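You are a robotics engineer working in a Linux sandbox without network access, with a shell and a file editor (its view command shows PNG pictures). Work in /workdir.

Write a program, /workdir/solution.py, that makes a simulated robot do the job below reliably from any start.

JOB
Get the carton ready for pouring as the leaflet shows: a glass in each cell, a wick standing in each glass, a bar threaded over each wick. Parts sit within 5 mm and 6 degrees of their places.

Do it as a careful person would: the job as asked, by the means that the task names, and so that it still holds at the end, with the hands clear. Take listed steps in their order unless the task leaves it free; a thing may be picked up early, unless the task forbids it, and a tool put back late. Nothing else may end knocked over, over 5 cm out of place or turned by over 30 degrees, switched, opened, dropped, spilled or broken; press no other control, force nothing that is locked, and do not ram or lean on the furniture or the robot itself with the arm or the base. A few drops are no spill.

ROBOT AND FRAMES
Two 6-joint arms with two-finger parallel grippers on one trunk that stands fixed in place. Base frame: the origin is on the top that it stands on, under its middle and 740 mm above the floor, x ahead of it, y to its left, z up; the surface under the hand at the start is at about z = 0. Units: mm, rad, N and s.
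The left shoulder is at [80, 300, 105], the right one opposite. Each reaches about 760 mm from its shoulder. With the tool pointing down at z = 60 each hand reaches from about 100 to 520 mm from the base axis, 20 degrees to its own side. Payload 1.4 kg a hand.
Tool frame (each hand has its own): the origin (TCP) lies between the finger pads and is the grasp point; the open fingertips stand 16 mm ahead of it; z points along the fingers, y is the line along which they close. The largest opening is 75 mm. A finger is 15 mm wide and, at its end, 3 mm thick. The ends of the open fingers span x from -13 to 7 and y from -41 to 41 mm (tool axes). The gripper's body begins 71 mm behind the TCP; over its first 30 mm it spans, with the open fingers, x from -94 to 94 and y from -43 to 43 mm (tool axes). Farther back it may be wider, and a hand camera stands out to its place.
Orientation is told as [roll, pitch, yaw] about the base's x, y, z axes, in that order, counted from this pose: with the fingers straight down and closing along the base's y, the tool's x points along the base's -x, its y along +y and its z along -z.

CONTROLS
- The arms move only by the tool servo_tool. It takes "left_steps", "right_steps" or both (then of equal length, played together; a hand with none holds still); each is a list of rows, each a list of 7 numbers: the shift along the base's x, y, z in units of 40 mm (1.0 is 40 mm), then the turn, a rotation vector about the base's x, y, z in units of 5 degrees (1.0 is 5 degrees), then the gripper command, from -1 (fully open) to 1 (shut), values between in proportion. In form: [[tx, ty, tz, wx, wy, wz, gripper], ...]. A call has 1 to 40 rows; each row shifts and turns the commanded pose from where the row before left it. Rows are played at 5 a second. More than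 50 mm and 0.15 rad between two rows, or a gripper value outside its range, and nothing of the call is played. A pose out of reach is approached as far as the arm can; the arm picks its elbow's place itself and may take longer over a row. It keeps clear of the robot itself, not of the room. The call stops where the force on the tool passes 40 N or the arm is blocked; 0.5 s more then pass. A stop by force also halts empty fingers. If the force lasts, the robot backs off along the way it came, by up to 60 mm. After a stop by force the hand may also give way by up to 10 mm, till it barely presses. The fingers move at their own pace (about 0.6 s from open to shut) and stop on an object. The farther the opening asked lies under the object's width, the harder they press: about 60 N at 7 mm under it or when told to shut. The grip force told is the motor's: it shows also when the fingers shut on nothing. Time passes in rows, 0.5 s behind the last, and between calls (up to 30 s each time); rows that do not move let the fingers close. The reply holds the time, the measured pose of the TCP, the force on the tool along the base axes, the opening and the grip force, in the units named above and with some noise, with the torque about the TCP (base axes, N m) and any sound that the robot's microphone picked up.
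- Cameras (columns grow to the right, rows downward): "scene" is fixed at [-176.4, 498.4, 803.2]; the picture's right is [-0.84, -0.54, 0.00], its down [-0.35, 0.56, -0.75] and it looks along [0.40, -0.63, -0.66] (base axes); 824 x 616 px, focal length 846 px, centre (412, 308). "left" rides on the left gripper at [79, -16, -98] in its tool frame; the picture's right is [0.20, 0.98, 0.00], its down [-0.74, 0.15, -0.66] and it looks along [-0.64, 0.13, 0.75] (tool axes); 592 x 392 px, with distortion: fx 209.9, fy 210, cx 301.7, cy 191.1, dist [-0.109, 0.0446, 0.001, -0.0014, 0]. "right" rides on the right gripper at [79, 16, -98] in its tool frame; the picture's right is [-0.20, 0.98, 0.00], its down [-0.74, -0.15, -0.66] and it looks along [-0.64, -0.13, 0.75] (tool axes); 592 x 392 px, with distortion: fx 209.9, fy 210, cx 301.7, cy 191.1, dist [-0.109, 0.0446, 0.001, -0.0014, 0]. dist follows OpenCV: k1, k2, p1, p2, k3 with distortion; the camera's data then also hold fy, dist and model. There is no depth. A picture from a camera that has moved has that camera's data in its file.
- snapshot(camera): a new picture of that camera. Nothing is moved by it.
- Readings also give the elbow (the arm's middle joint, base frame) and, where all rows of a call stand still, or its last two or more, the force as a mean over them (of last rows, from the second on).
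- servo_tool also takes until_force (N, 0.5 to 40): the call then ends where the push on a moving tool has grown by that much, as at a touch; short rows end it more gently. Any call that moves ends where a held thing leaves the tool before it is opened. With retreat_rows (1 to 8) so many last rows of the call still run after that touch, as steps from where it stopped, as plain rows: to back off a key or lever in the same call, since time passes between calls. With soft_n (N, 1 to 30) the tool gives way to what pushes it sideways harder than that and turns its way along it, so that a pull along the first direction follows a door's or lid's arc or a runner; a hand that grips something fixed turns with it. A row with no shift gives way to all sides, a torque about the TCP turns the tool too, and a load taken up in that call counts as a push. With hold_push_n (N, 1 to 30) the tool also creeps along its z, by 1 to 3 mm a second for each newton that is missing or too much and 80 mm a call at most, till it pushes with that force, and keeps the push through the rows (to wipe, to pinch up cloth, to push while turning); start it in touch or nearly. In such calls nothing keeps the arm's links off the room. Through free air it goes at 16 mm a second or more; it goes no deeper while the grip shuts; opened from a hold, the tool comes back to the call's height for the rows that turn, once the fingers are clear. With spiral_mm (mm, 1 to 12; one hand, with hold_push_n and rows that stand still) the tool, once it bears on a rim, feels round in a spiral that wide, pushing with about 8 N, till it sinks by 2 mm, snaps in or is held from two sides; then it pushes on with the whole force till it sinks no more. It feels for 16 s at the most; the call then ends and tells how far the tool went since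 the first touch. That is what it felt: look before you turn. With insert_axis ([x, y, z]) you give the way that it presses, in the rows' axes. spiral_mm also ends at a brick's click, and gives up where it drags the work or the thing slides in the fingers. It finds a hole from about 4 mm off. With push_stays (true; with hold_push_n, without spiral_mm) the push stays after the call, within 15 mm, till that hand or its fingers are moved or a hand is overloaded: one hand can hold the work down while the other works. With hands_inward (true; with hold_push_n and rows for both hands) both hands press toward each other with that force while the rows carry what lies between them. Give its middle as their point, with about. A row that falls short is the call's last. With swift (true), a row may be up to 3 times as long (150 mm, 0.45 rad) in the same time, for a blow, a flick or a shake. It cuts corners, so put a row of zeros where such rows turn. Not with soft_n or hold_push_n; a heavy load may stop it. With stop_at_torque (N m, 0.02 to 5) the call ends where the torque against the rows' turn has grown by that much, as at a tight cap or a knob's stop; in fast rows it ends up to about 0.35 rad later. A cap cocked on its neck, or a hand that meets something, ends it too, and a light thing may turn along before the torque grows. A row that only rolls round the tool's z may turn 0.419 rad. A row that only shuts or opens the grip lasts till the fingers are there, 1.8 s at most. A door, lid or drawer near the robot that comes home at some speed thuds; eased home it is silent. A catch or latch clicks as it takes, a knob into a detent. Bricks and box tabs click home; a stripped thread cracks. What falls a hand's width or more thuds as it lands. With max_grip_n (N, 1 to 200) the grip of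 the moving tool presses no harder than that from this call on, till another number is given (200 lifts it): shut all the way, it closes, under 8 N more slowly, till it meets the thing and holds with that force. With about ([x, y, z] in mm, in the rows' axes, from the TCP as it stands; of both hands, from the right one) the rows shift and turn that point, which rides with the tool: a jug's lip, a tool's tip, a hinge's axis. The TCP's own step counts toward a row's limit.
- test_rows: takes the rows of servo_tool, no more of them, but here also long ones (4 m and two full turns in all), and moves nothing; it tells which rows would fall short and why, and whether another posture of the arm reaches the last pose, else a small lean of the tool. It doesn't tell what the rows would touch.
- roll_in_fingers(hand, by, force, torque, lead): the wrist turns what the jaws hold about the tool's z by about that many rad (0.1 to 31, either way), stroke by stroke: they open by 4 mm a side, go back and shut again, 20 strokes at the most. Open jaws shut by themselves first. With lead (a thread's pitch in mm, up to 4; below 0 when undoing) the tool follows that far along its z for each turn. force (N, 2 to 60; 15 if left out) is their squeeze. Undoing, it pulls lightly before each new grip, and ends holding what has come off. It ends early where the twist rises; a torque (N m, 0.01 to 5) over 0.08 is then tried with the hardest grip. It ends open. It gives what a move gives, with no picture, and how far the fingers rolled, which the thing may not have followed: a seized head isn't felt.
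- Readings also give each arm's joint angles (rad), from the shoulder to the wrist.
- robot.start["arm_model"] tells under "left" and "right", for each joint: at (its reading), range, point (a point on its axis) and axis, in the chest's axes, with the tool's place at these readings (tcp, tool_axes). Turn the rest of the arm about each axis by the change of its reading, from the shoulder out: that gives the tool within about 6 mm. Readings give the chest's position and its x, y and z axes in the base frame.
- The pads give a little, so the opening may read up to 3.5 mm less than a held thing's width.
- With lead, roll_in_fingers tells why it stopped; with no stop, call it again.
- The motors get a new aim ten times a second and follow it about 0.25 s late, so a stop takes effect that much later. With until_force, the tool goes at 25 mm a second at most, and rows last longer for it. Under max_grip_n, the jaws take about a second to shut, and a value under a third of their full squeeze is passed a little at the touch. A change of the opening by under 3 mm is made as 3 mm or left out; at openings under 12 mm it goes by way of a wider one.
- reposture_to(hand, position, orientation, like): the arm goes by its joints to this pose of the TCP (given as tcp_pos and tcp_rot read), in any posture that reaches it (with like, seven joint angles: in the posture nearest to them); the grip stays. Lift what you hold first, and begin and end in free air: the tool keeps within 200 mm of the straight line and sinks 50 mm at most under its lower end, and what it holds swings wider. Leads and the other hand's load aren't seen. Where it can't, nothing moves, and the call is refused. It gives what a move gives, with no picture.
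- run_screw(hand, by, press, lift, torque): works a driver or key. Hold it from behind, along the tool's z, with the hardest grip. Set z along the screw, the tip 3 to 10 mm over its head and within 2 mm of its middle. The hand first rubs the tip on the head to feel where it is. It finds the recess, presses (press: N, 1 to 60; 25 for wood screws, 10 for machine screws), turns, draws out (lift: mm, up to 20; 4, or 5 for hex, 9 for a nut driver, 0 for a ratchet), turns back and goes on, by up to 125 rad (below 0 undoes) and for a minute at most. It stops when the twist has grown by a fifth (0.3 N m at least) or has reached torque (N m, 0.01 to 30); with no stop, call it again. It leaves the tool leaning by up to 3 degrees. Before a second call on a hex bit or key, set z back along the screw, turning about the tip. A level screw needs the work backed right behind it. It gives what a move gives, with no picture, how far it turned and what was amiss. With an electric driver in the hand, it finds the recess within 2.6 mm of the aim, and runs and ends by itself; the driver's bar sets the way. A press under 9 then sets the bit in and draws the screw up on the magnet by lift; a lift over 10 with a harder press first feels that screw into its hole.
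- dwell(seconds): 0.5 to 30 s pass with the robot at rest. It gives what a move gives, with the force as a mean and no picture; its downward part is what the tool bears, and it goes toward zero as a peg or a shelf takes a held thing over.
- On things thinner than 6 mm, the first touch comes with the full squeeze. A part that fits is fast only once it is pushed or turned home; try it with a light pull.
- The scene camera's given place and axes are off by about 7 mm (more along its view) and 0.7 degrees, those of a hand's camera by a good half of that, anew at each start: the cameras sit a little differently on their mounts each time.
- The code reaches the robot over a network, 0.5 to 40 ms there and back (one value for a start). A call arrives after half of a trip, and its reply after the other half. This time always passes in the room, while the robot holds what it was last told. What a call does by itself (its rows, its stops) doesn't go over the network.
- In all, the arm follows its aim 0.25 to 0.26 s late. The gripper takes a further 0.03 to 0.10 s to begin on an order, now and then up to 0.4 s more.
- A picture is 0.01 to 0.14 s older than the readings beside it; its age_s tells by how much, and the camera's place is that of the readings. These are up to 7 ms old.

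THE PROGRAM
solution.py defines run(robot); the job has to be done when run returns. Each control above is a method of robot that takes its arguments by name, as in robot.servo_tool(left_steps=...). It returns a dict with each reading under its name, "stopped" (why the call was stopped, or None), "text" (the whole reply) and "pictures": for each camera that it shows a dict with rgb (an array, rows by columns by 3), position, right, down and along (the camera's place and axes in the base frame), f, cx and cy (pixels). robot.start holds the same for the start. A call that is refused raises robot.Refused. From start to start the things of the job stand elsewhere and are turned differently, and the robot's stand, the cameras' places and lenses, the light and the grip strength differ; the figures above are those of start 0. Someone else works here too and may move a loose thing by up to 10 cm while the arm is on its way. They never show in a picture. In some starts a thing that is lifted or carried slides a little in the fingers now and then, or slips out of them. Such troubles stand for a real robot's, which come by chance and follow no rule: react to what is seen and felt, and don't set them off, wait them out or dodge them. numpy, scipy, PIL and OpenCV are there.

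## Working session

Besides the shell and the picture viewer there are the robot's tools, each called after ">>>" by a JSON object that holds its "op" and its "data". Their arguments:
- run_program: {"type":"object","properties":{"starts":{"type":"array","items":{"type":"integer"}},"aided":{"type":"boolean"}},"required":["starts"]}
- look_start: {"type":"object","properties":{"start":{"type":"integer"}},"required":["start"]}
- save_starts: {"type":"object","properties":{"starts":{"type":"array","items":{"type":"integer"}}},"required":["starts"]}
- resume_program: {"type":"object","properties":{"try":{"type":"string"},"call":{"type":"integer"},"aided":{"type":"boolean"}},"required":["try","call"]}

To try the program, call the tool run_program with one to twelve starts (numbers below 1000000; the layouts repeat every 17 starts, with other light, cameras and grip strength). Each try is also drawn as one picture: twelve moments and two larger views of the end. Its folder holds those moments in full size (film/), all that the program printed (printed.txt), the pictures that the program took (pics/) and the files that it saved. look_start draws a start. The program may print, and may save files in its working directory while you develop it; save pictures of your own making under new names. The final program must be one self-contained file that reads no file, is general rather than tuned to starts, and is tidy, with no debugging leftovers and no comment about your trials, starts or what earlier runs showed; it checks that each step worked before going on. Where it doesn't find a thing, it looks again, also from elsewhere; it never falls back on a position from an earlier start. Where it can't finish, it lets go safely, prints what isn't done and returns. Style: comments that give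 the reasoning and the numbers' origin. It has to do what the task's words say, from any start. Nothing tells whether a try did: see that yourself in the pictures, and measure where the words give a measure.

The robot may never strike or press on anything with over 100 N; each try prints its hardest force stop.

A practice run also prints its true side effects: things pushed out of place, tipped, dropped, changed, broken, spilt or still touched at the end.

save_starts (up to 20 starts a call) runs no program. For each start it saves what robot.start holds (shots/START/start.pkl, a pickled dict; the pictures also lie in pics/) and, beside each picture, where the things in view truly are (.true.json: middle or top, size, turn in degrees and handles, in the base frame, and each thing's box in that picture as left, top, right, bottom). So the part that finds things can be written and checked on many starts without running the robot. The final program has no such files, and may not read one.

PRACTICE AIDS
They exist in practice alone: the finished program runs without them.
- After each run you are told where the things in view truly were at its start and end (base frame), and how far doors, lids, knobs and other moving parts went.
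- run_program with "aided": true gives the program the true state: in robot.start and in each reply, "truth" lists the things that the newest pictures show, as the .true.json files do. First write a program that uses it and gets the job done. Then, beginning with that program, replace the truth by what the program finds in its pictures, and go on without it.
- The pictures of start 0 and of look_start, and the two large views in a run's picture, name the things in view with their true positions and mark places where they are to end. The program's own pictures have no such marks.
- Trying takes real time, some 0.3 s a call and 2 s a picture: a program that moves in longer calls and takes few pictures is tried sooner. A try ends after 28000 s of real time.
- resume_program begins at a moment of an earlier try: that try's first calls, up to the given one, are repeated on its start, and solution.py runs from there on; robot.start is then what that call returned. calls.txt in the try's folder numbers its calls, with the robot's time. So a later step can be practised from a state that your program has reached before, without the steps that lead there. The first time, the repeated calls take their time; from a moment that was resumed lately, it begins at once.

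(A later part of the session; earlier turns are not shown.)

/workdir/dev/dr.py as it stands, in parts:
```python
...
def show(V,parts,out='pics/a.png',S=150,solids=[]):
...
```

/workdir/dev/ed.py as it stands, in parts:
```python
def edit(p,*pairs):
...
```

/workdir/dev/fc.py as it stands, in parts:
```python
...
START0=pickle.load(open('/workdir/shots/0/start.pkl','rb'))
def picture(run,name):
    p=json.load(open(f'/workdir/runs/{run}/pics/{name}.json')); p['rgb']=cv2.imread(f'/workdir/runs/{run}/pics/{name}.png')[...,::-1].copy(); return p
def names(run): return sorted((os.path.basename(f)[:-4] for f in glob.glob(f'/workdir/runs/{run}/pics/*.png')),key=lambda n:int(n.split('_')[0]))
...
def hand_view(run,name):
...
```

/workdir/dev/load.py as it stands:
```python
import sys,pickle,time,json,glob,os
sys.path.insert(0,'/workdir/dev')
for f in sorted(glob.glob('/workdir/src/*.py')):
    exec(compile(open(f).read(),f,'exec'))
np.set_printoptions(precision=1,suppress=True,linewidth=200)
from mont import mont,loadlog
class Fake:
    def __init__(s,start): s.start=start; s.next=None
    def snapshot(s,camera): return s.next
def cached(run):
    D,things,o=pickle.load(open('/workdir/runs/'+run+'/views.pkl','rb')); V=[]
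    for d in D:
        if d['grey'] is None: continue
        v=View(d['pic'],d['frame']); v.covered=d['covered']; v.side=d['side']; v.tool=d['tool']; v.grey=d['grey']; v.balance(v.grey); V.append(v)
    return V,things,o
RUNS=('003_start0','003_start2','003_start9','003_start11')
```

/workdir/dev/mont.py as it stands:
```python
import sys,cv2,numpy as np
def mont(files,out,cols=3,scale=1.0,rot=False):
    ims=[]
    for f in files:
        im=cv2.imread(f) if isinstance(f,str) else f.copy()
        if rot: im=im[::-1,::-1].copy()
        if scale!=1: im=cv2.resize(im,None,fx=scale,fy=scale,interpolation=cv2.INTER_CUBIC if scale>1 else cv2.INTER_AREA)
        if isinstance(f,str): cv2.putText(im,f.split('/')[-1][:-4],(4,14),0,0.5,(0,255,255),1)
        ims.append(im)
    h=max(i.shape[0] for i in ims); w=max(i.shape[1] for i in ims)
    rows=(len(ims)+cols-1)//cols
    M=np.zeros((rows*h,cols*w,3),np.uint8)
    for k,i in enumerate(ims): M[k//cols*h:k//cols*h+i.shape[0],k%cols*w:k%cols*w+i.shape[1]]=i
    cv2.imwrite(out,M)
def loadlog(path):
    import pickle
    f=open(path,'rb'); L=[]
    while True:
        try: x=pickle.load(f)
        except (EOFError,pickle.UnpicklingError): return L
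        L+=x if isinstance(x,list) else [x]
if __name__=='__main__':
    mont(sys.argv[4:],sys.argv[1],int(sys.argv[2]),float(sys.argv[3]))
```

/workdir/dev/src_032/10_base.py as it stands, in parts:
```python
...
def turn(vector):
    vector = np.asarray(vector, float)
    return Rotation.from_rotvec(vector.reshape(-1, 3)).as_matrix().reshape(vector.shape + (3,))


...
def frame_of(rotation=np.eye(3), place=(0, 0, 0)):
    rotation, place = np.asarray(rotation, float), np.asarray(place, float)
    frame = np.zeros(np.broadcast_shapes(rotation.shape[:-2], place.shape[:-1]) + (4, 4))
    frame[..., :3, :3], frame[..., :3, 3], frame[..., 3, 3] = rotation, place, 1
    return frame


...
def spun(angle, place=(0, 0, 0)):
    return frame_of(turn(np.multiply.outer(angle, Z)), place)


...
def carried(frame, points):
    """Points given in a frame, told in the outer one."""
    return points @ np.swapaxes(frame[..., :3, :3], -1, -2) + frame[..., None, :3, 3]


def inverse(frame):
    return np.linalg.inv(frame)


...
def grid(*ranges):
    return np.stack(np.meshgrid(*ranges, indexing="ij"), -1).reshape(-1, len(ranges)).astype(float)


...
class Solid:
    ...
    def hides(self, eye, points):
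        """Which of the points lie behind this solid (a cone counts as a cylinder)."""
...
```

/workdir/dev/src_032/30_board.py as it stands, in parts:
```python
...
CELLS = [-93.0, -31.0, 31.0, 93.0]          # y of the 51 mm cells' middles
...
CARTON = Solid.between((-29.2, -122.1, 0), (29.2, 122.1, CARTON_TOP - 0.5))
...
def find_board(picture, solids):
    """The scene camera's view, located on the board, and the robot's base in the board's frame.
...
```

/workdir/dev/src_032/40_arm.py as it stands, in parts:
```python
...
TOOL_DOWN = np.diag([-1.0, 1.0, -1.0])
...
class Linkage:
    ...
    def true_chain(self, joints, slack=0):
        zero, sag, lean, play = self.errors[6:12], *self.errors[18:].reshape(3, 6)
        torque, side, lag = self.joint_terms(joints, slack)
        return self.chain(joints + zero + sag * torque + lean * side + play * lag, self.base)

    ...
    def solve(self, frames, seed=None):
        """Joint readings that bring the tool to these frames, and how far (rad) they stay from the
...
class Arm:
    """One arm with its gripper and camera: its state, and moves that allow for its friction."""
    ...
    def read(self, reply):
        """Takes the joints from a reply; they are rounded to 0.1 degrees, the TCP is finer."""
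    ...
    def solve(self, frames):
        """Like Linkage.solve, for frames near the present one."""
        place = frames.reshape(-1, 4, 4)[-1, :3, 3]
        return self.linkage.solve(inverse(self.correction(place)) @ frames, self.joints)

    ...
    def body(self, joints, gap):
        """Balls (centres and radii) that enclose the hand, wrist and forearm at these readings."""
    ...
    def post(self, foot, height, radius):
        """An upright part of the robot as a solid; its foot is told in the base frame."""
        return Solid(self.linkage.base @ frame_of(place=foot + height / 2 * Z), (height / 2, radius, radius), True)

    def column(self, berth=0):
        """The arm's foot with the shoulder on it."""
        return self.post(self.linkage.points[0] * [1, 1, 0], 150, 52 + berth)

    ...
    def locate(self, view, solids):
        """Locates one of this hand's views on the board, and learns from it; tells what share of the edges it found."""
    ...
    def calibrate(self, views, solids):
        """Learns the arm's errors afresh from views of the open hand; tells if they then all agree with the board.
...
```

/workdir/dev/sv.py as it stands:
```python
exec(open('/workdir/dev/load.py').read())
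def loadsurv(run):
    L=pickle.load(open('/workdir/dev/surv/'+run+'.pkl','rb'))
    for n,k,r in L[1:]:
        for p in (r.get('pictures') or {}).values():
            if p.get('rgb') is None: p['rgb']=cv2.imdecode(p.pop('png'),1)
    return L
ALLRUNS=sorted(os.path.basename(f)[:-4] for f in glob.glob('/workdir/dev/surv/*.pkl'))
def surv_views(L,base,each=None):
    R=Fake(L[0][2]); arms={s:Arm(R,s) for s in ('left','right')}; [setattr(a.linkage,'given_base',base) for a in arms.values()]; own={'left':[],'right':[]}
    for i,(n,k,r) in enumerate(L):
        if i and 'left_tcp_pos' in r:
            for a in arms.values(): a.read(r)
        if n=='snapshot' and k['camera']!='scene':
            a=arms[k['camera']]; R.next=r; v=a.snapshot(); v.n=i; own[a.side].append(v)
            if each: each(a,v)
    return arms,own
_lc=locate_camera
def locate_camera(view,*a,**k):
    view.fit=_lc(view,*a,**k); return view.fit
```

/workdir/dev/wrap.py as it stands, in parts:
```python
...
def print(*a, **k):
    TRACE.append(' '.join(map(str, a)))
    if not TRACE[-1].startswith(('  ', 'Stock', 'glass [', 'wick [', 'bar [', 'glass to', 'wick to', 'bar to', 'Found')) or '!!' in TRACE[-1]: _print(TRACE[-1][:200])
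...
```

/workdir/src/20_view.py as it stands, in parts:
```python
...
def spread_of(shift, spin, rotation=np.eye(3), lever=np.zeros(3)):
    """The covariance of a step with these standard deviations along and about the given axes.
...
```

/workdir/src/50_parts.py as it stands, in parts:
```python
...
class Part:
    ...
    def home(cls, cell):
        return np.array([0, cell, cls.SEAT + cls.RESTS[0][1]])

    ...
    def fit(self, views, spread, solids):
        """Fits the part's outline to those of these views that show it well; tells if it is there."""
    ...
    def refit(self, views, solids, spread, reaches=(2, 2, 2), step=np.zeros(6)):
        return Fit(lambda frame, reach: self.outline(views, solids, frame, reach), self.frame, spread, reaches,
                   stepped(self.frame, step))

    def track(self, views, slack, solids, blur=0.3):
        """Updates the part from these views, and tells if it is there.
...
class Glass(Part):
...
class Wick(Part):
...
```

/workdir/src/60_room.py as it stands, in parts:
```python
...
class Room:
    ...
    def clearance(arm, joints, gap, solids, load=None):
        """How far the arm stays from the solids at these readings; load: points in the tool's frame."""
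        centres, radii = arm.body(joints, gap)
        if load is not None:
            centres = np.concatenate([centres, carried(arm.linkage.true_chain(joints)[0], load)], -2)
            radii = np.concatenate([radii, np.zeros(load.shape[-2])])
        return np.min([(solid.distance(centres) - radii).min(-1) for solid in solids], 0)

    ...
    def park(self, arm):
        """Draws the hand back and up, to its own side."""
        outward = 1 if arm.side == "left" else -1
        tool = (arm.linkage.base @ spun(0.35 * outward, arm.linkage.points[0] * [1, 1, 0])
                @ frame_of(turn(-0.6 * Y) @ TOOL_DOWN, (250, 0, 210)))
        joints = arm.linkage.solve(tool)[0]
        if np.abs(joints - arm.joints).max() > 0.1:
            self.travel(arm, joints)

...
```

View /tmp/m5016.png

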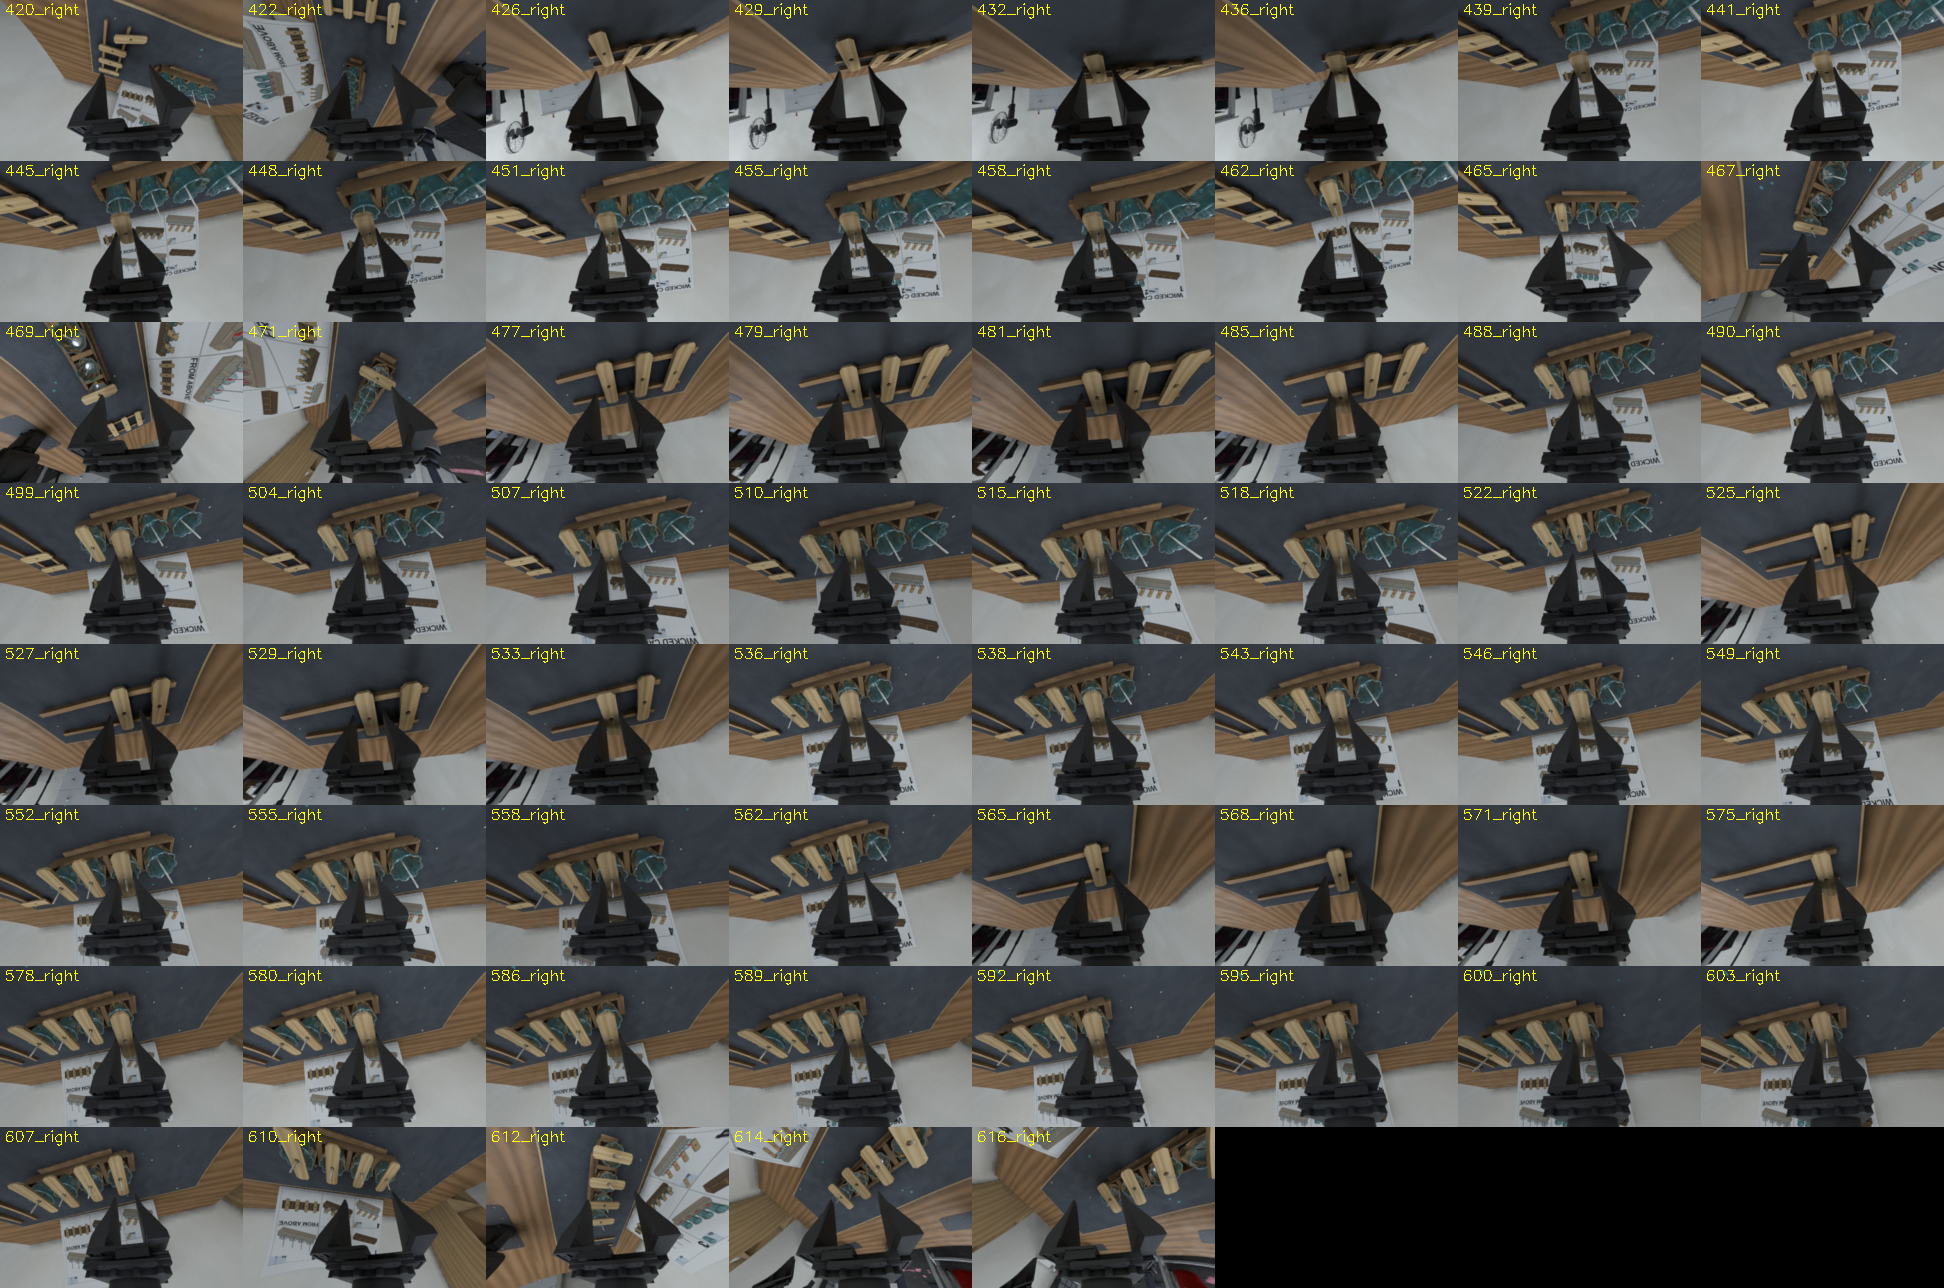

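```bash
cd /workdir && export OMP_NUM_THREADS=1 && python3 - <<'EOF'
import sys,cv2; sys.path.insert(0,'dev'); from mont import mont
I=[]
for n in ('441','455','458','462'):
    I.append(cv2.resize(cv2.imread(f'runs/034_start5016/pics/{n}_right.png')[20:220,200:400],(400,400),interpolation=cv2.INTER_CUBIC))
for n in ('325','328','330','334'):
    I.append(cv2.resize(cv2.imread(f'runs/033_start5006/pics/{n}_right.png')[60:200,230:370],(400,400),interpolation=cv2.INTER_CUBIC))
mont(I,'/tmp/s.png',4)
mont(['runs/033_start5006/pics/329_scene.png','runs/033_start5006/pics/331_scene.png'],'/tmp/s2.png',2)
EOF
```

```text
(no output)
```

View /tmp/s.png

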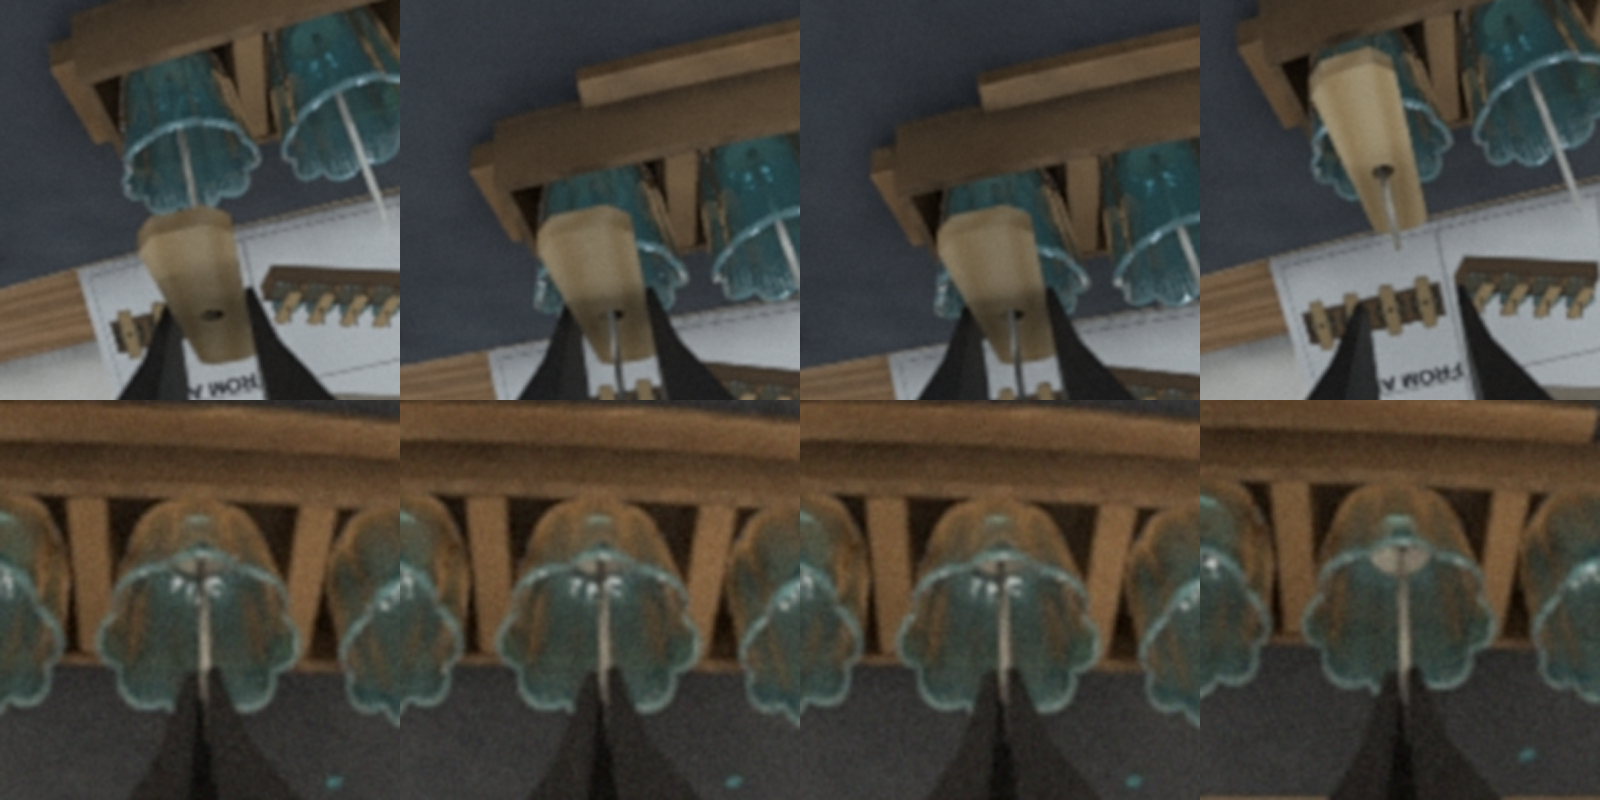

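View /tmp/s2.png

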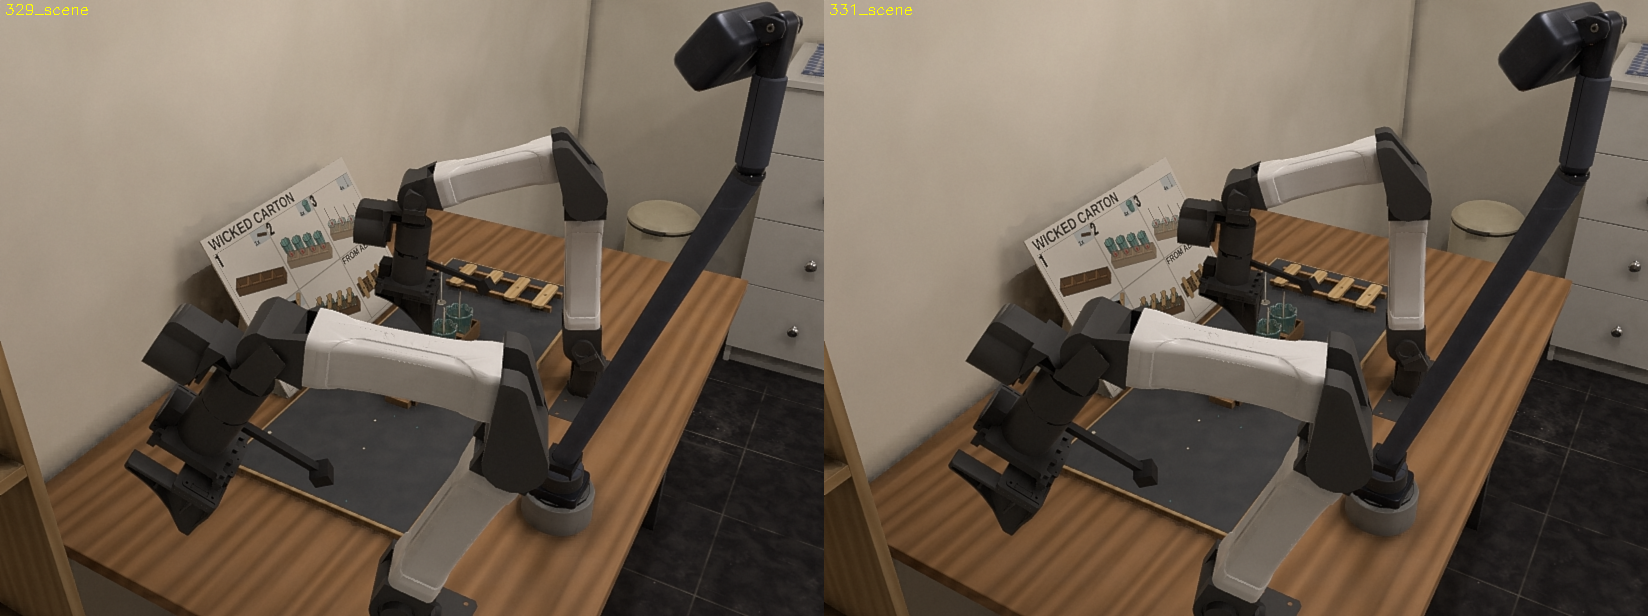

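```bash
cd /workdir && export OMP_NUM_THREADS=1 && ls shots | wc -l && cat dev/pl2.py | head -30; cat > /tmp/pk.py <<'EOF'
exec(open('/workdir/dev/load.py').read())
S0=pickle.load(open('/workdir/shots/0/start.pkl','rb'))
cases=[]
for d in sorted(glob.glob('/workdir/shots/*')):
    try:
        e=np.array(json.load(open(glob.glob(d+'/pics/*scene.json')[0]))['position'])
        T=json.load(open(glob.glob(d+'/pics/*scene.true.json')[0]))
    except Exception as x: continue
    T=T if isinstance(T,list) else T.get('things',T)
    c=[t for t in T if t['name']=='pouring carton']
    if c: cases.append((e,np.array(c[0]['centre'])*[1,1,0]))
print(len(cases)); E=np.array([c[0] for c in cases]); print(E.min(0),E.max(0))
pts=grid([0],CELLS,[80,115])
arm=Arm(Fake(S0),'left')
res={}
for b,r,h,p in itertools.product((0,0.35,0.6),(170,250,330,400),(150,210,300),(0.2,0.6,1.0)):
    tool=spun(b,arm.linkage.points[0]*[1,1,0])@frame_of(turn(-p*Y)@TOOL_DOWN,(r,0,h))
    j,room=arm.linkage.solve(tool)
    if room<0.05: continue
    arm.joints=j; so=arm.solids
    res[b,r,h,p]=(np.array([np.any([s.hides(e,pts+o) for s in so],0).mean() for e,o in cases]),j,arm.body(j,75)[0][:,1].max())
cur=res[0.35,250,210,0.6]; print('now',cur[0].mean(),(cur[0]>0).mean(),cur[1],cur[2])
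for k in sorted(res,key=lambda k:res[k][0].mean())[:14]: print(k,round(res[k][0].mean(),3),round((res[k][0]>0).mean(),2),res[k][1],res[k][2].round())
for B in (0.35,0.6):
    A=np.array([v[0] for k,v in res.items() if k[0]<=B]); print('best of all',B,A.min(0).mean(),(A.min(0)>0).mean())
EOF
python3 /tmp/pk.py
```

```text
77
# pl2.py: plans for every glass of the 17 layouts, by berth
exec(open('/workdir/dev/load.py').read())
_p=print
def truth(d):
    T={}
    for f in glob.glob(d+'/pics/*.true.json'):
        t=json.load(open(f)); t=t if isinstance(t,list) else t.get('things',t)
        for x in t: T[(x['name'],tuple(np.round(x['centre'])))]=x
    return list(T.values())
for n in range(int(sys.argv[1]),int(sys.argv[2])):
    d='shots/%d'%n; st=pickle.load(open(d+'/start.pkl','rb')); T=truth(d)
    c=np.array([t for t in T if 'board' in t['name']][0]['centre'])*[1,1,0]
    job=Job(Fake(st)); job.unseen=[]
    for a in job.arms: a.linkage.given_base=frame_of(place=-c); a.linkage.errors=0*a.linkage.errors
    job.leaflet=Solid(frame_of(place=(215,0,0))@frame_of(turn(np.radians(27)*Y))@frame_of(place=(60,0,110)),(63,212,190))
    G=[]
    for t in T:
        if 'glass' in t['name']:
            p=np.array(t['centre'])-c
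            if t.get('tilt',0)>30: print(n,'lying',t); continue
            G.append(Glass(spun(np.radians(t['yaw']),p)))
    job.parts=G+[Wick(frame_of(place=(x,-195,59))) for x in (-90,-30,30,90)]
    for g in G:
        if min(length((g.place-a.shoulder)[:2]) for a in job.arms)>260 and length((g.place+c)[:2])>220: continue
        out=[]
        for b in (0,20,35):
            for a in job.arms: a.berth=b
            goals,prices,lift=next(job.destinations(g)); cost,arm,grip=job.plan(g,goals,prices,lift); out.append((round(float(cost),1),arm and arm.side))
        print(n,(g.place+c)[:2],out,flush=True)
77
[ -903.6 -1643.6   501. ] [ 100.  1196.5 1515.9]
now 0.06655844155844155 0.2077922077922078 [-0.3 -0.4  1.9  1.1  1.6  0. ] 453.6381779266137
(0.35, 170, 150, 1.0) 0.0 0.0 [-0.3 -1.2  2.5  0.8  1.6  0. ] 414.0
(0.35, 250, 150, 1.0) 0.0 0.0 [-0.3 -0.8  2.5  0.5  1.6  0. ] 441.0
(0.35, 400, 150, 0.2) 0.0 0.0 [-0.3  0.5  1.   1.4  1.6  0. ] 516.0
(0.6, 170, 150, 1.0) 0.0 0.0 [-0.6 -1.2  2.5  0.8  1.6  0. ] 443.0
(0.6, 250, 150, 1.0) 0.0 0.0 [-0.6 -0.8  2.5  0.5  1.6  0. ] 489.0
(0.6, 400, 150, 0.2) 0.0 0.0 [-0.6  0.5  1.   1.4  1.6  0. ] 612.0
(0, 170, 150, 1.0) 0.002 0.01 [-0.  -1.2  2.5  0.8  1.6 -0. ] 360.0
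(0, 250, 150, 1.0) 0.003 0.03 [-0.  -0.8  2.5  0.5  1.6 -0. ] 360.0
(0, 400, 150, 0.2) 0.005 0.03 [-0.   0.5  1.   1.4  1.6 -0. ] 360.0
(0, 330, 150, 1.0) 0.006 0.05 [-0.  -0.5  2.4  0.2  1.6 -0. ] 360.0
(0.35, 330, 150, 1.0) 0.01 0.06 [-0.3 -0.5  2.4  0.2  1.6 -0. ] 468.0
(0.6, 330, 150, 0.2) 0.01 0.04 [-0.6  0.2  1.5  1.2  1.6  0. ] 573.0
(0.6, 170, 150, 0.6) 0.015 0.09 [-0.6 -0.8  2.3  1.1  1.6  0. ] 464.0
(0.6, 400, 210, 0.6) 0.015 0.06 [-0.6  0.2  1.4  1.   1.6  0. ] 594.0
best of all 0.35 0.0 0.0
best of all 0.6 0.0 0.0
```

```bash
cd /workdir && export OMP_NUM_THREADS=1 && python3 - <<'EOF'
exec(open('/tmp/pk.py').read().split("arm=Arm")[0])
arms=[Arm(Fake(S0),s) for s in ('left','right')]
print(np.round(arms[0].linkage.limits,2).tolist())
rows=[]
for r,h,p in itertools.product((200,225,250,280),(160,175,190,210),(0.6,0.8,0.9,1.0,1.1,1.2)):
    out=[]
    for arm,b in zip(arms,(0.35,-0.35)):
        tool=spun(b,arm.linkage.points[0]*[1,1,0])@frame_of(turn(-p*Y)@TOOL_DOWN,(r,0,h))
        j,room=arm.linkage.solve(tool); arm.joints=j; so=arm.solids
        hid=np.array([np.any([s.hides(e,pts+o) for s in so],0).mean() for e,o in cases])
        c,rad=arm.body(j,75); out+=[round(hid.mean(),3),round((hid>0).mean(),2)]
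    col=Room.clearance(arm,j,75,[arm.column(20)]); post=Room.clearance(arm,j,75,[arm.post(0,700,32)])
    if room>0.1: rows.append((out[0]+out[2],(r,h,p),np.array(out).tolist(),'low',round((c[:,2]-rad).min()),'col',round(col),'post',round(post),'room',round(float(room),2),j.round(1).tolist(),'elbow',arm.linkage.true_chain(j)[1][2].round().tolist()))
for x in sorted(rows,key=lambda x:x[0]):
    if x[4]>=128 and (x[0]<0.03 or x[1]==(250,210,0.6)): print(*x[1:])
EOF
```

```text
77
[ -903.6 -1643.6   501. ] [ 100.  1196.5 1515.9]
[[-2.58, -1.54, 0.03, -1.54, 0.03, -2.06], [3.02, 2.06, 3.05, 1.54, 3.11, 2.06]]
(250, 210, 0.6) [0.067, 0.21, 0.078, 0.09] low 193 col 89 post 195 room 0.47 [-0.3, -0.4, 1.9, 1.1, 1.6, 0.0] elbow [-21.0, -272.0, 346.0]
```

```bash
cd /workdir && export OMP_NUM_THREADS=1 && python3 - <<'EOF'
exec(open('/tmp/pk.py').read().split("arm=Arm")[0])
arms=[Arm(Fake(S0),s) for s in ('left','right')]
rows=[]
for r,h,p in itertools.product((200,225,250,280),(150,160,175,190,210),(0.6,0.8,0.9,1.0,1.1,1.2)):
    out=[]
    for arm,b in zip(arms,(0.35,-0.35)):
        tool=spun(b,arm.linkage.points[0]*[1,1,0])@frame_of(turn(-p*Y)@TOOL_DOWN,(r,0,h))
        j,room=arm.linkage.solve(tool); arm.joints=j; so=arm.solids
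        hid=np.array([np.any([s.hides(e,pts+o) for s in so],0).mean() for e,o in cases])
        c,rad=arm.body(j,75); out+=[round(hid.mean(),3),round((hid>0).mean(),2)]
    col=Room.clearance(arm,j,75,[arm.column(20)]); post=Room.clearance(arm,j,75,[arm.post(0,700,32)])
    if room>0.1: rows.append((out[0],(r,h,p),np.array(out).tolist(),'low',round((c[:,2]-rad).min()),'col',round(col),'post',round(post),'room',round(float(room),2),j.round(1).tolist(),'elbow',arm.linkage.true_chain(j)[1][2].round().tolist()))
for x in [x for x in sorted(rows,key=lambda x:x[0]) if x[4]>=125 and x[6]>20][:16]: print(*x[1:])
EOF
```

```text
77
[ -903.6 -1643.6   501. ] [ 100.  1196.5 1515.9]
(250, 175, 1.1) [0.0, 0.0, 0.086, 0.09] low 125 col 26 post 185 room 0.57 [-0.3, -0.9, 2.5, 0.4, 1.6, -0.0] elbow [-119.0, -237.0, 265.0]
(250, 190, 1.2) [0.0, 0.0, 0.086, 0.09] low 127 col 30 post 185 room 0.54 [-0.3, -1.0, 2.5, 0.4, 1.6, -0.0] elbow [-129.0, -234.0, 250.0]
(280, 175, 1.1) [0.0, 0.0, 0.086, 0.09] low 125 col 56 post 184 room 0.6 [-0.3, -0.8, 2.5, 0.3, 1.6, -0.0] elbow [-95.0, -245.0, 293.0]
(280, 190, 1.2) [0.0, 0.0, 0.084, 0.09] low 127 col 60 post 185 room 0.56 [-0.3, -0.8, 2.5, 0.3, 1.6, -0.0] elbow [-107.0, -241.0, 280.0]
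(250, 150, 0.9) [0.002, 0.01, 0.089, 0.09] low 127 col 24 post 184 room 0.65 [-0.3, -0.7, 2.4, 0.6, 1.6, 0.0] elbow [-91.0, -247.0, 297.0]
(280, 150, 0.9) [0.002, 0.01, 0.089, 0.09] low 127 col 53 post 185 room 0.69 [-0.3, -0.6, 2.4, 0.5, 1.6, -0.0] elbow [-65.0, -256.0, 320.0]
(250, 160, 0.9) [0.003, 0.03, 0.089, 0.09] low 137 col 24 post 184 room 0.69 [-0.3, -0.7, 2.4, 0.6, 1.6, 0.0] elbow [-90.0, -247.0, 299.0]
(250, 175, 1.0) [0.003, 0.03, 0.089, 0.09] low 139 col 26 post 185 room 0.66 [-0.3, -0.8, 2.4, 0.5, 1.6, 0.0] elbow [-104.0, -242.0, 284.0]
(250, 190, 1.1) [0.003, 0.03, 0.089, 0.09] low 140 col 28 post 185 room 0.63 [-0.3, -0.9, 2.4, 0.5, 1.6, -0.0] elbow [-116.0, -238.0, 269.0]
(250, 210, 1.2) [0.003, 0.03, 0.084, 0.09] low 147 col 33 post 185 room 0.59 [-0.3, -0.9, 2.4, 0.4, 1.6, -0.0] elbow [-125.0, -235.0, 256.0]
(280, 175, 1.0) [0.003, 0.03, 0.091, 0.09] low 139 col 55 post 184 room 0.7 [-0.3, -0.7, 2.4, 0.4, 1.6, -0.0] elbow [-80.0, -251.0, 308.0]
(280, 190, 1.1) [0.003, 0.03, 0.088, 0.09] low 140 col 57 post 184 room 0.66 [-0.3, -0.7, 2.4, 0.4, 1.6, -0.0] elbow [-94.0, -246.0, 295.0]
(280, 210, 1.2) [0.003, 0.03, 0.088, 0.09] low 147 col 62 post 185 room 0.64 [-0.3, -0.8, 2.4, 0.3, 1.6, -0.0] elbow [-104.0, -242.0, 283.0]
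(250, 150, 0.8) [0.005, 0.04, 0.091, 0.09] low 134 col 26 post 185 room 0.74 [-0.3, -0.6, 2.3, 0.7, 1.6, 0.0] elbow [-73.0, -253.0, 313.0]
(280, 160, 0.9) [0.005, 0.04, 0.089, 0.09] low 137 col 54 post 186 room 0.73 [-0.3, -0.6, 2.3, 0.5, 1.6, 0.0] elbow [-65.0, -256.0, 320.0]
(280, 190, 1.0) [0.006, 0.05, 0.088, 0.09] low 154 col 58 post 185 room 0.76 [-0.3, -0.7, 2.3, 0.5, 1.6, -0.0] elbow [-78.0, -252.0, 310.0]
```

```bash
cd /workdir && export OMP_NUM_THREADS=1 && python3 - <<'EOF'
exec(open('dev/ed.py').read())
edit('src/60_room.py',('''        """Draws the hand back and up, to its own side."""''','''        """Folds the arm back to its own side, so low that the scene camera sees the carton over its forearm."""'''),
("frame_of(turn(-0.6 * Y) @ TOOL_DOWN, (250, 0, 210))","frame_of(turn(-1.0 * Y) @ TOOL_DOWN, (280, 0, 190))"))
EOF
cat > /tmp/t6.py <<'EOF'
exec(open('/workdir/dev/fc.py').read().split("if __name__")[0])
exec("def show"+open('/workdir/dev/dr.py').read().split("def show")[1])
run='033_start5006'
N=names(run); scene,base=find_board(picture(run,'000_scene'),[])
arm=Arm(Fake(START0),'right'); arm.linkage.given_base=base
R=[n for n in N if n.endswith('right') and not n.startswith('000')]
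S=[hand_view(run,n) for n in R[:8]]
for v in S: arm.locate(v,[CARTON])
arm.calibrate(S,[CARTON])
G=[Glass(frame_of(place=Glass.home(c))) for c in CELLS]; b=[CARTON]+[s for p in G for s in p.solids]
IM=[]
for n in ('316_right','325_right','328_right','330_right','334_right'):
    v=hand_view(run,n); v.gap=1.
    for _ in range(2): sh=arm.locate(v,b)
    if n=='316_right':
        w=Wick(frame_of(place=carried(v.tool,np.array([[-2.,0,6]]))[0]-35*Z)); w.spread=spread_of(2,0.05); print(w.track([v],spread_of(3,0.1),b)); hold=inverse(v.tool)@w.frame
    w=Wick(v.tool@hold); w.spread=spread_of(0.7,0.02); fit=w.refit([v],b,w.spread); w.frame=fit.frame
    print(n,round(sh,2),w.place,round(fit.share,2),fit.count,fit.size,round(fit.merit,2))
    show([v],[w],'/tmp/s.png',90,b); IM.append(cv2.imread('/tmp/s.png')[:,:300])
mont(IM,'/tmp/s.png',5,1.25)
EOF
python3 /tmp/t6.py
```

```text
True
316_right 0.85 [-19.2  25.  129. ] 0.54 26 48 0.47
325_right 0.88 [-9.6 31.  73.2] 0.43 6 14 0.41
328_right 0.88 [-9.6 31.2 73.3] 0.57 8 14 0.47
330_right 0.87 [-9.6 31.2 73.3] 0.5 7 14 0.51
334_right 0.88 [-11.1  30.3  83.7] 0.62 10 16 0.53
```

View /tmp/s.png

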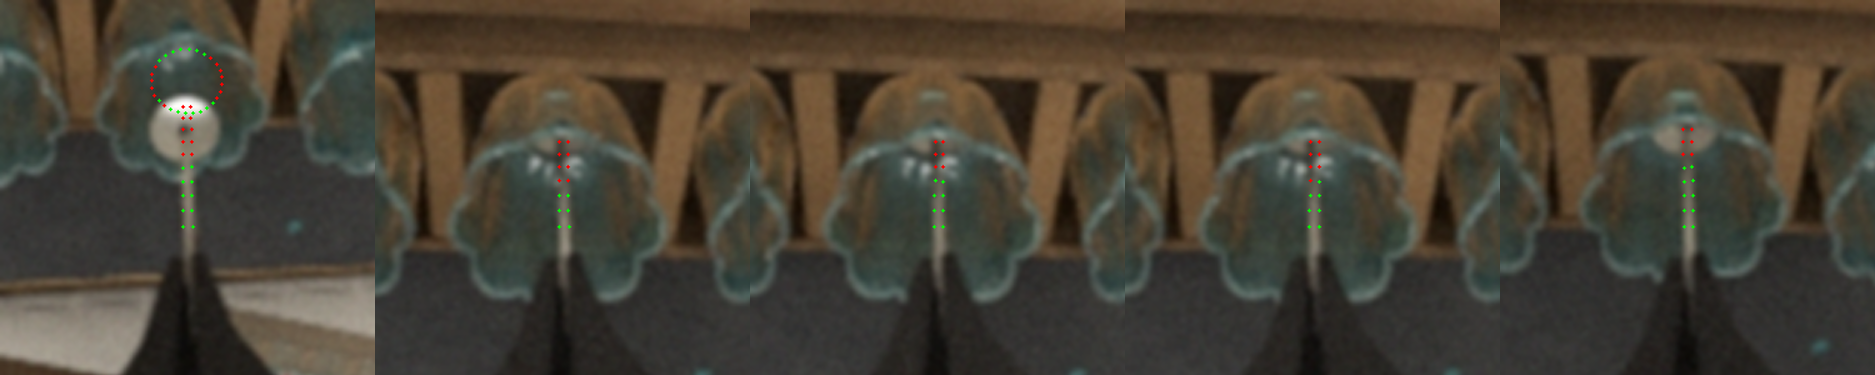

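```bash
cd /workdir && awk 'length>120 {print FILENAME": "FNR": "length}' src/*.py; wc -l src/*.py; cat dev/build.sh; cat dev/bench3.sh; diff -r src dev/src_032
```

```text
   154 src/10_base.py
   262 src/20_view.py
   107 src/30_board.py
   499 src/40_arm.py
   480 src/50_parts.py
   240 src/60_room.py
   425 src/70_job.py
  2167 total
#!/bin/sh
# build.sh [dev]
cd /workdir
first=1; : > solution.py
for f in src/*.py; do
  python3 - "$f" >> solution.py <<'PY'
import sys
print(open(sys.argv[1]).read().rstrip()+"\n\n")
PY
done
python3 - <<'PY'
s=open('/workdir/solution.py').read().rstrip()+"\n"; open('/workdir/solution.py','w').write(s)
PY
[ "$1" = dev ] && cat dev/wrap.py >> solution.py
python3 -m py_compile solution.py && wc -l solution.py
export OMP_NUM_THREADS=1; cd /workdir
python3 dev/dr3.py 0 $2 > /tmp/a.txt 2>&1 & python3 dev/dr3.py 1 $2 > /tmp/b.txt 2>&1; wait; cat /tmp/a.txt /tmp/b.txt | sort > /tmp/dr3_$1.txt
awk '{c[$3" "$4]++} END{for(k in c) print k,c[k]}' /tmp/dr3_$1.txt | sort | tr '\n' ';'; echo; grep -v " ok " /tmp/dr3_$1.txt | cut -c1-150
diff -r src/20_view.py dev/src_032/20_view.py
162,164d161
<             elif edges.channel == "pale" and not solid.cone:
<                 # The light comes from above, so under a bar a wick is as dark as the glass round it.
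<                 seen &= ~solid.hides(edges.points.mean(0) + 300 * Z, edges.points)
176,179d172
<         if edges.channel == "pale":
<             # A shaded wick is no paler than a bar behind it, but reads 0.17 in wood against 0.36.
<             on_bar = self.sample("bar", pixels - 3 * across) > 0.6
<             profile[on_bar] = -5 * self.sample("wood", spots[on_bar]).mean(2)
diff -r src/50_parts.py dev/src_032/50_parts.py
218c218
<     def search(cls, views, spots, leaflet, known, count, dropped):
---
>     def search(cls, views, spots, solids, known, count, dropped):
220,221c220
<         others = [solid for part in known for solid in part.solids]
<         found, solids = [], [CARTON, leaflet] + others
---
>         found, solids = [], solids + [solid for part in known for solid in part.solids]
235c234
<                         or any(map(part.overlaps, known)) or (propped and not part.borne(others, leaflet))):
---
>                         or any(map(part.overlaps, known)) or (propped and not part.borne(solids))):
246,250c245,246
<     def borne(self, others, leaflet):
<         """Whether a free pose is credible: it rests on something, but is not inside anything.
< 
<         The leaflet alone is too steep to bear a part, and its print can look like one.
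<         """
---
>     def borne(self, solids):
>         """Whether a free pose is credible: it touches something, but is not inside it."""
252c248
<         hard = min(solid.distance(points).min() for solid in [TABLE, BOARD] + others)
---
>         hard = min(solid.distance(points).min() for solid in [TABLE, BOARD] + solids if solid is not CARTON)
254c250
<         return min(hard, leaflet.distance(points).min()) > -3 and min(hard, touch) < 4
---
>         return hard > -3 and min(hard, touch) < 4
diff -r src/60_room.py dev/src_032/60_room.py
104c104
<         """Folds the arm back to its own side, so low that the scene camera sees the carton over its forearm."""
---
>         """Draws the hand back and up, to its own side."""
107c107
<                 @ frame_of(turn(-1.0 * Y) @ TOOL_DOWN, (280, 0, 190)))
---
>                 @ frame_of(turn(-0.6 * Y) @ TOOL_DOWN, (250, 0, 210)))
240c240
<                 self.parts += kind.search(views, spots, self.leaflet, self.parts, missing, dropped)
---
>                 self.parts += kind.search(views, spots, [CARTON, self.leaflet], self.parts, missing, dropped)
```

```bash
cd /workdir && export OMP_NUM_THREADS=1 && dev/build.sh && (time sh dev/bench3.sh v033) 2>&1 | tail -30; echo ---; awk '{c[$3" "$4]++} END{for(k in c) print k,c[k]}' /tmp/dr3_mask.txt | sort | tr '\n' ';'
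```

```text
2175 solution.py
Bar ok 42;Glass ok 37;Wick none 4;Wick ok 25;
020_start63 661 Wick none [1.0, -31.0, 69.0] 1 []
020_start68 560 Wick none [0.0, 31.0, 69.0] 0 []
020_start68 605 Wick none [0.0, 31.0, 69.0] 0 []
020_start73 391 Wick none [151.0, -6.0, 33.0] 77 []

real	3m19.506s
user	6m24.715s
sys	0m2.032s
---
Bar none 3;Bar ok 27;Glass ok 26;Wick none 4;Wick ok 20;
```

```bash
cd /workdir && cat dev/sv2.py | head -60
```

```text
exec(open('/workdir/dev/sv.py').read())
_p=print
for run in sys.argv[1:] or ALLRUNS:
    L=loadsurv(run); job=Room(Fake(L[0][2]))
    arms,own=surv_views(L,job.arms[0].linkage.given_base,lambda a,v:a.locate(v,[]))
    views=[]
    for s,a in arms.items(): assert a.calibrate(own[s],[CARTON]); views+=[v for v in own[s] if v.located]
    job.leaflet=find_leaflet(views); print=lambda *a:None; t=time.process_time(); job.seek(views,*WORK_AREA); print=_p
    T={}
    for n,k,r in L:
        for t_ in r.get('truth') or []: T[(t_['name'],tuple(t_['centre']))]=t_
    o=[np.array(c)*[1,1,0] for (n,c) in T if n=='pouring carton'][0]
    out=[]
    for p in job.parts:
        c=[t_ for (n,_),t_ in T.items() if str(p) in n.split()]; e=[length(np.array(x['centre'])-o-p.place) for x in c]; i=np.argmin(e)
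        bad=e[i]>1.5 or abs(np.degrees(tilt_of(p.frame))-c[i]['tilt'])>8
        if bad or p.merit<0.35*p.SHARE*1.6: out.append('%s%s err %.1f tilt %d/%d m %.2f'%('!!'*int(e[i]>4),p,e[i],np.degrees(tilt_of(p.frame)),c[i]['tilt'],p.merit))
    print(run,len(job.parts),[round(float(min(p.merit for p in job.parts if type(p) is k)),2) for k in KINDS],out,'%.0fs'%(time.process_time()-t),flush=True)
```

```bash
cd /workdir && export OMP_NUM_THREADS=1 && grep -v " ok " /tmp/dr3_mask.txt | cut -c1-150; (time timeout 550 python3 dev/sv2.py) 2>&1 | tail -40
```

```text
020_start63 661 Wick none [1.0, -31.0, 69.0] 1 []
020_start68 560 Wick none [0.0, 31.0, 69.0] 0 []
020_start68 605 Wick none [0.0, 31.0, 69.0] 0 []
020_start73 391 Wick none [151.0, -6.0, 33.0] 77 []
030_start3009 534 Bar none [-35.0, -53.0, 52.0] 62 []
030_start3009 745 Bar none [-35.0, -53.0, 52.0] 62 []
030_start3009 790 Bar none [-35.0, -53.0, 52.0] 62 []
006_start0 12 [0.34, 0.47, 0.62] [] 8s
006_start1 12 [0.3, 0.33, 0.61] ['wick err 0.3 tilt 0/0 m 0.33'] 8s
006_start3 12 [0.3, 0.54, 0.58] [] 8s
006_start4 12 [0.32, 0.45, 0.61] [] 8s
006_start5 12 [0.39, 0.48, 0.61] [] 8s
006_start6 12 [0.32, 0.47, 0.58] [] 8s
012_start2 12 [0.4, 0.52, 0.58] [] 8s
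012_start7 12 [0.5, 0.55, 0.62] [] 7s
012_start8 12 [0.46, 0.48, 0.63] [] 8s
012_start9 12 [0.49, 0.4, 0.6] [] 8s
013_start10 12 [0.27, 0.52, 0.6] [] 8s
013_start11 12 [0.3, 0.57, 0.61] [] 10s
013_start16 12 [0.37, 0.53, 0.59] ['glass err 1.6 tilt 83/84 m 0.37'] 9s
013_start5 12 [0.38, 0.46, 0.58] [] 8s
013_start9 12 [0.5, 0.41, 0.6] [] 8s
014_start11 12 [0.29, 0.56, 0.63] ['glass err 1.7 tilt 83/84 m 0.29'] 10s
014_start12 12 [0.41, 0.38, 0.61] [] 8s
014_start13 12 [0.33, 0.46, 0.59] ['glass err 1.8 tilt 83/83 m 0.48'] 10s
014_start14 12 [0.39, 0.51, 0.64] ['glass err 1.5 tilt 83/84 m 0.39'] 10s
014_start16 12 [0.34, 0.49, 0.6] ['glass err 1.6 tilt 83/84 m 0.40'] 9s
014_start3 12 [0.3, 0.54, 0.58] [] 8s
016_start20 12 [0.35, 0.38, 0.55] [] 9s
016_start28 12 [0.24, 0.32, 0.6] ['glass err 2.0 tilt 83/84 m 0.25', 'wick err 0.4 tilt 0/0 m 0.32'] 6s
016_start31 12 [0.36, 0.51, 0.64] ['glass err 1.5 tilt 83/84 m 0.36'] 9s
016_start33 12 [0.34, 0.44, 0.6] ['glass err 2.4 tilt 83/84 m 0.34'] 8s
016_start35 12 [0.32, 0.4, 0.64] [] 10s
016_start42 12 [0.38, 0.41, 0.58] [] 9s

real	7m5.168s
user	7m8.748s
sys	0m2.320s
```

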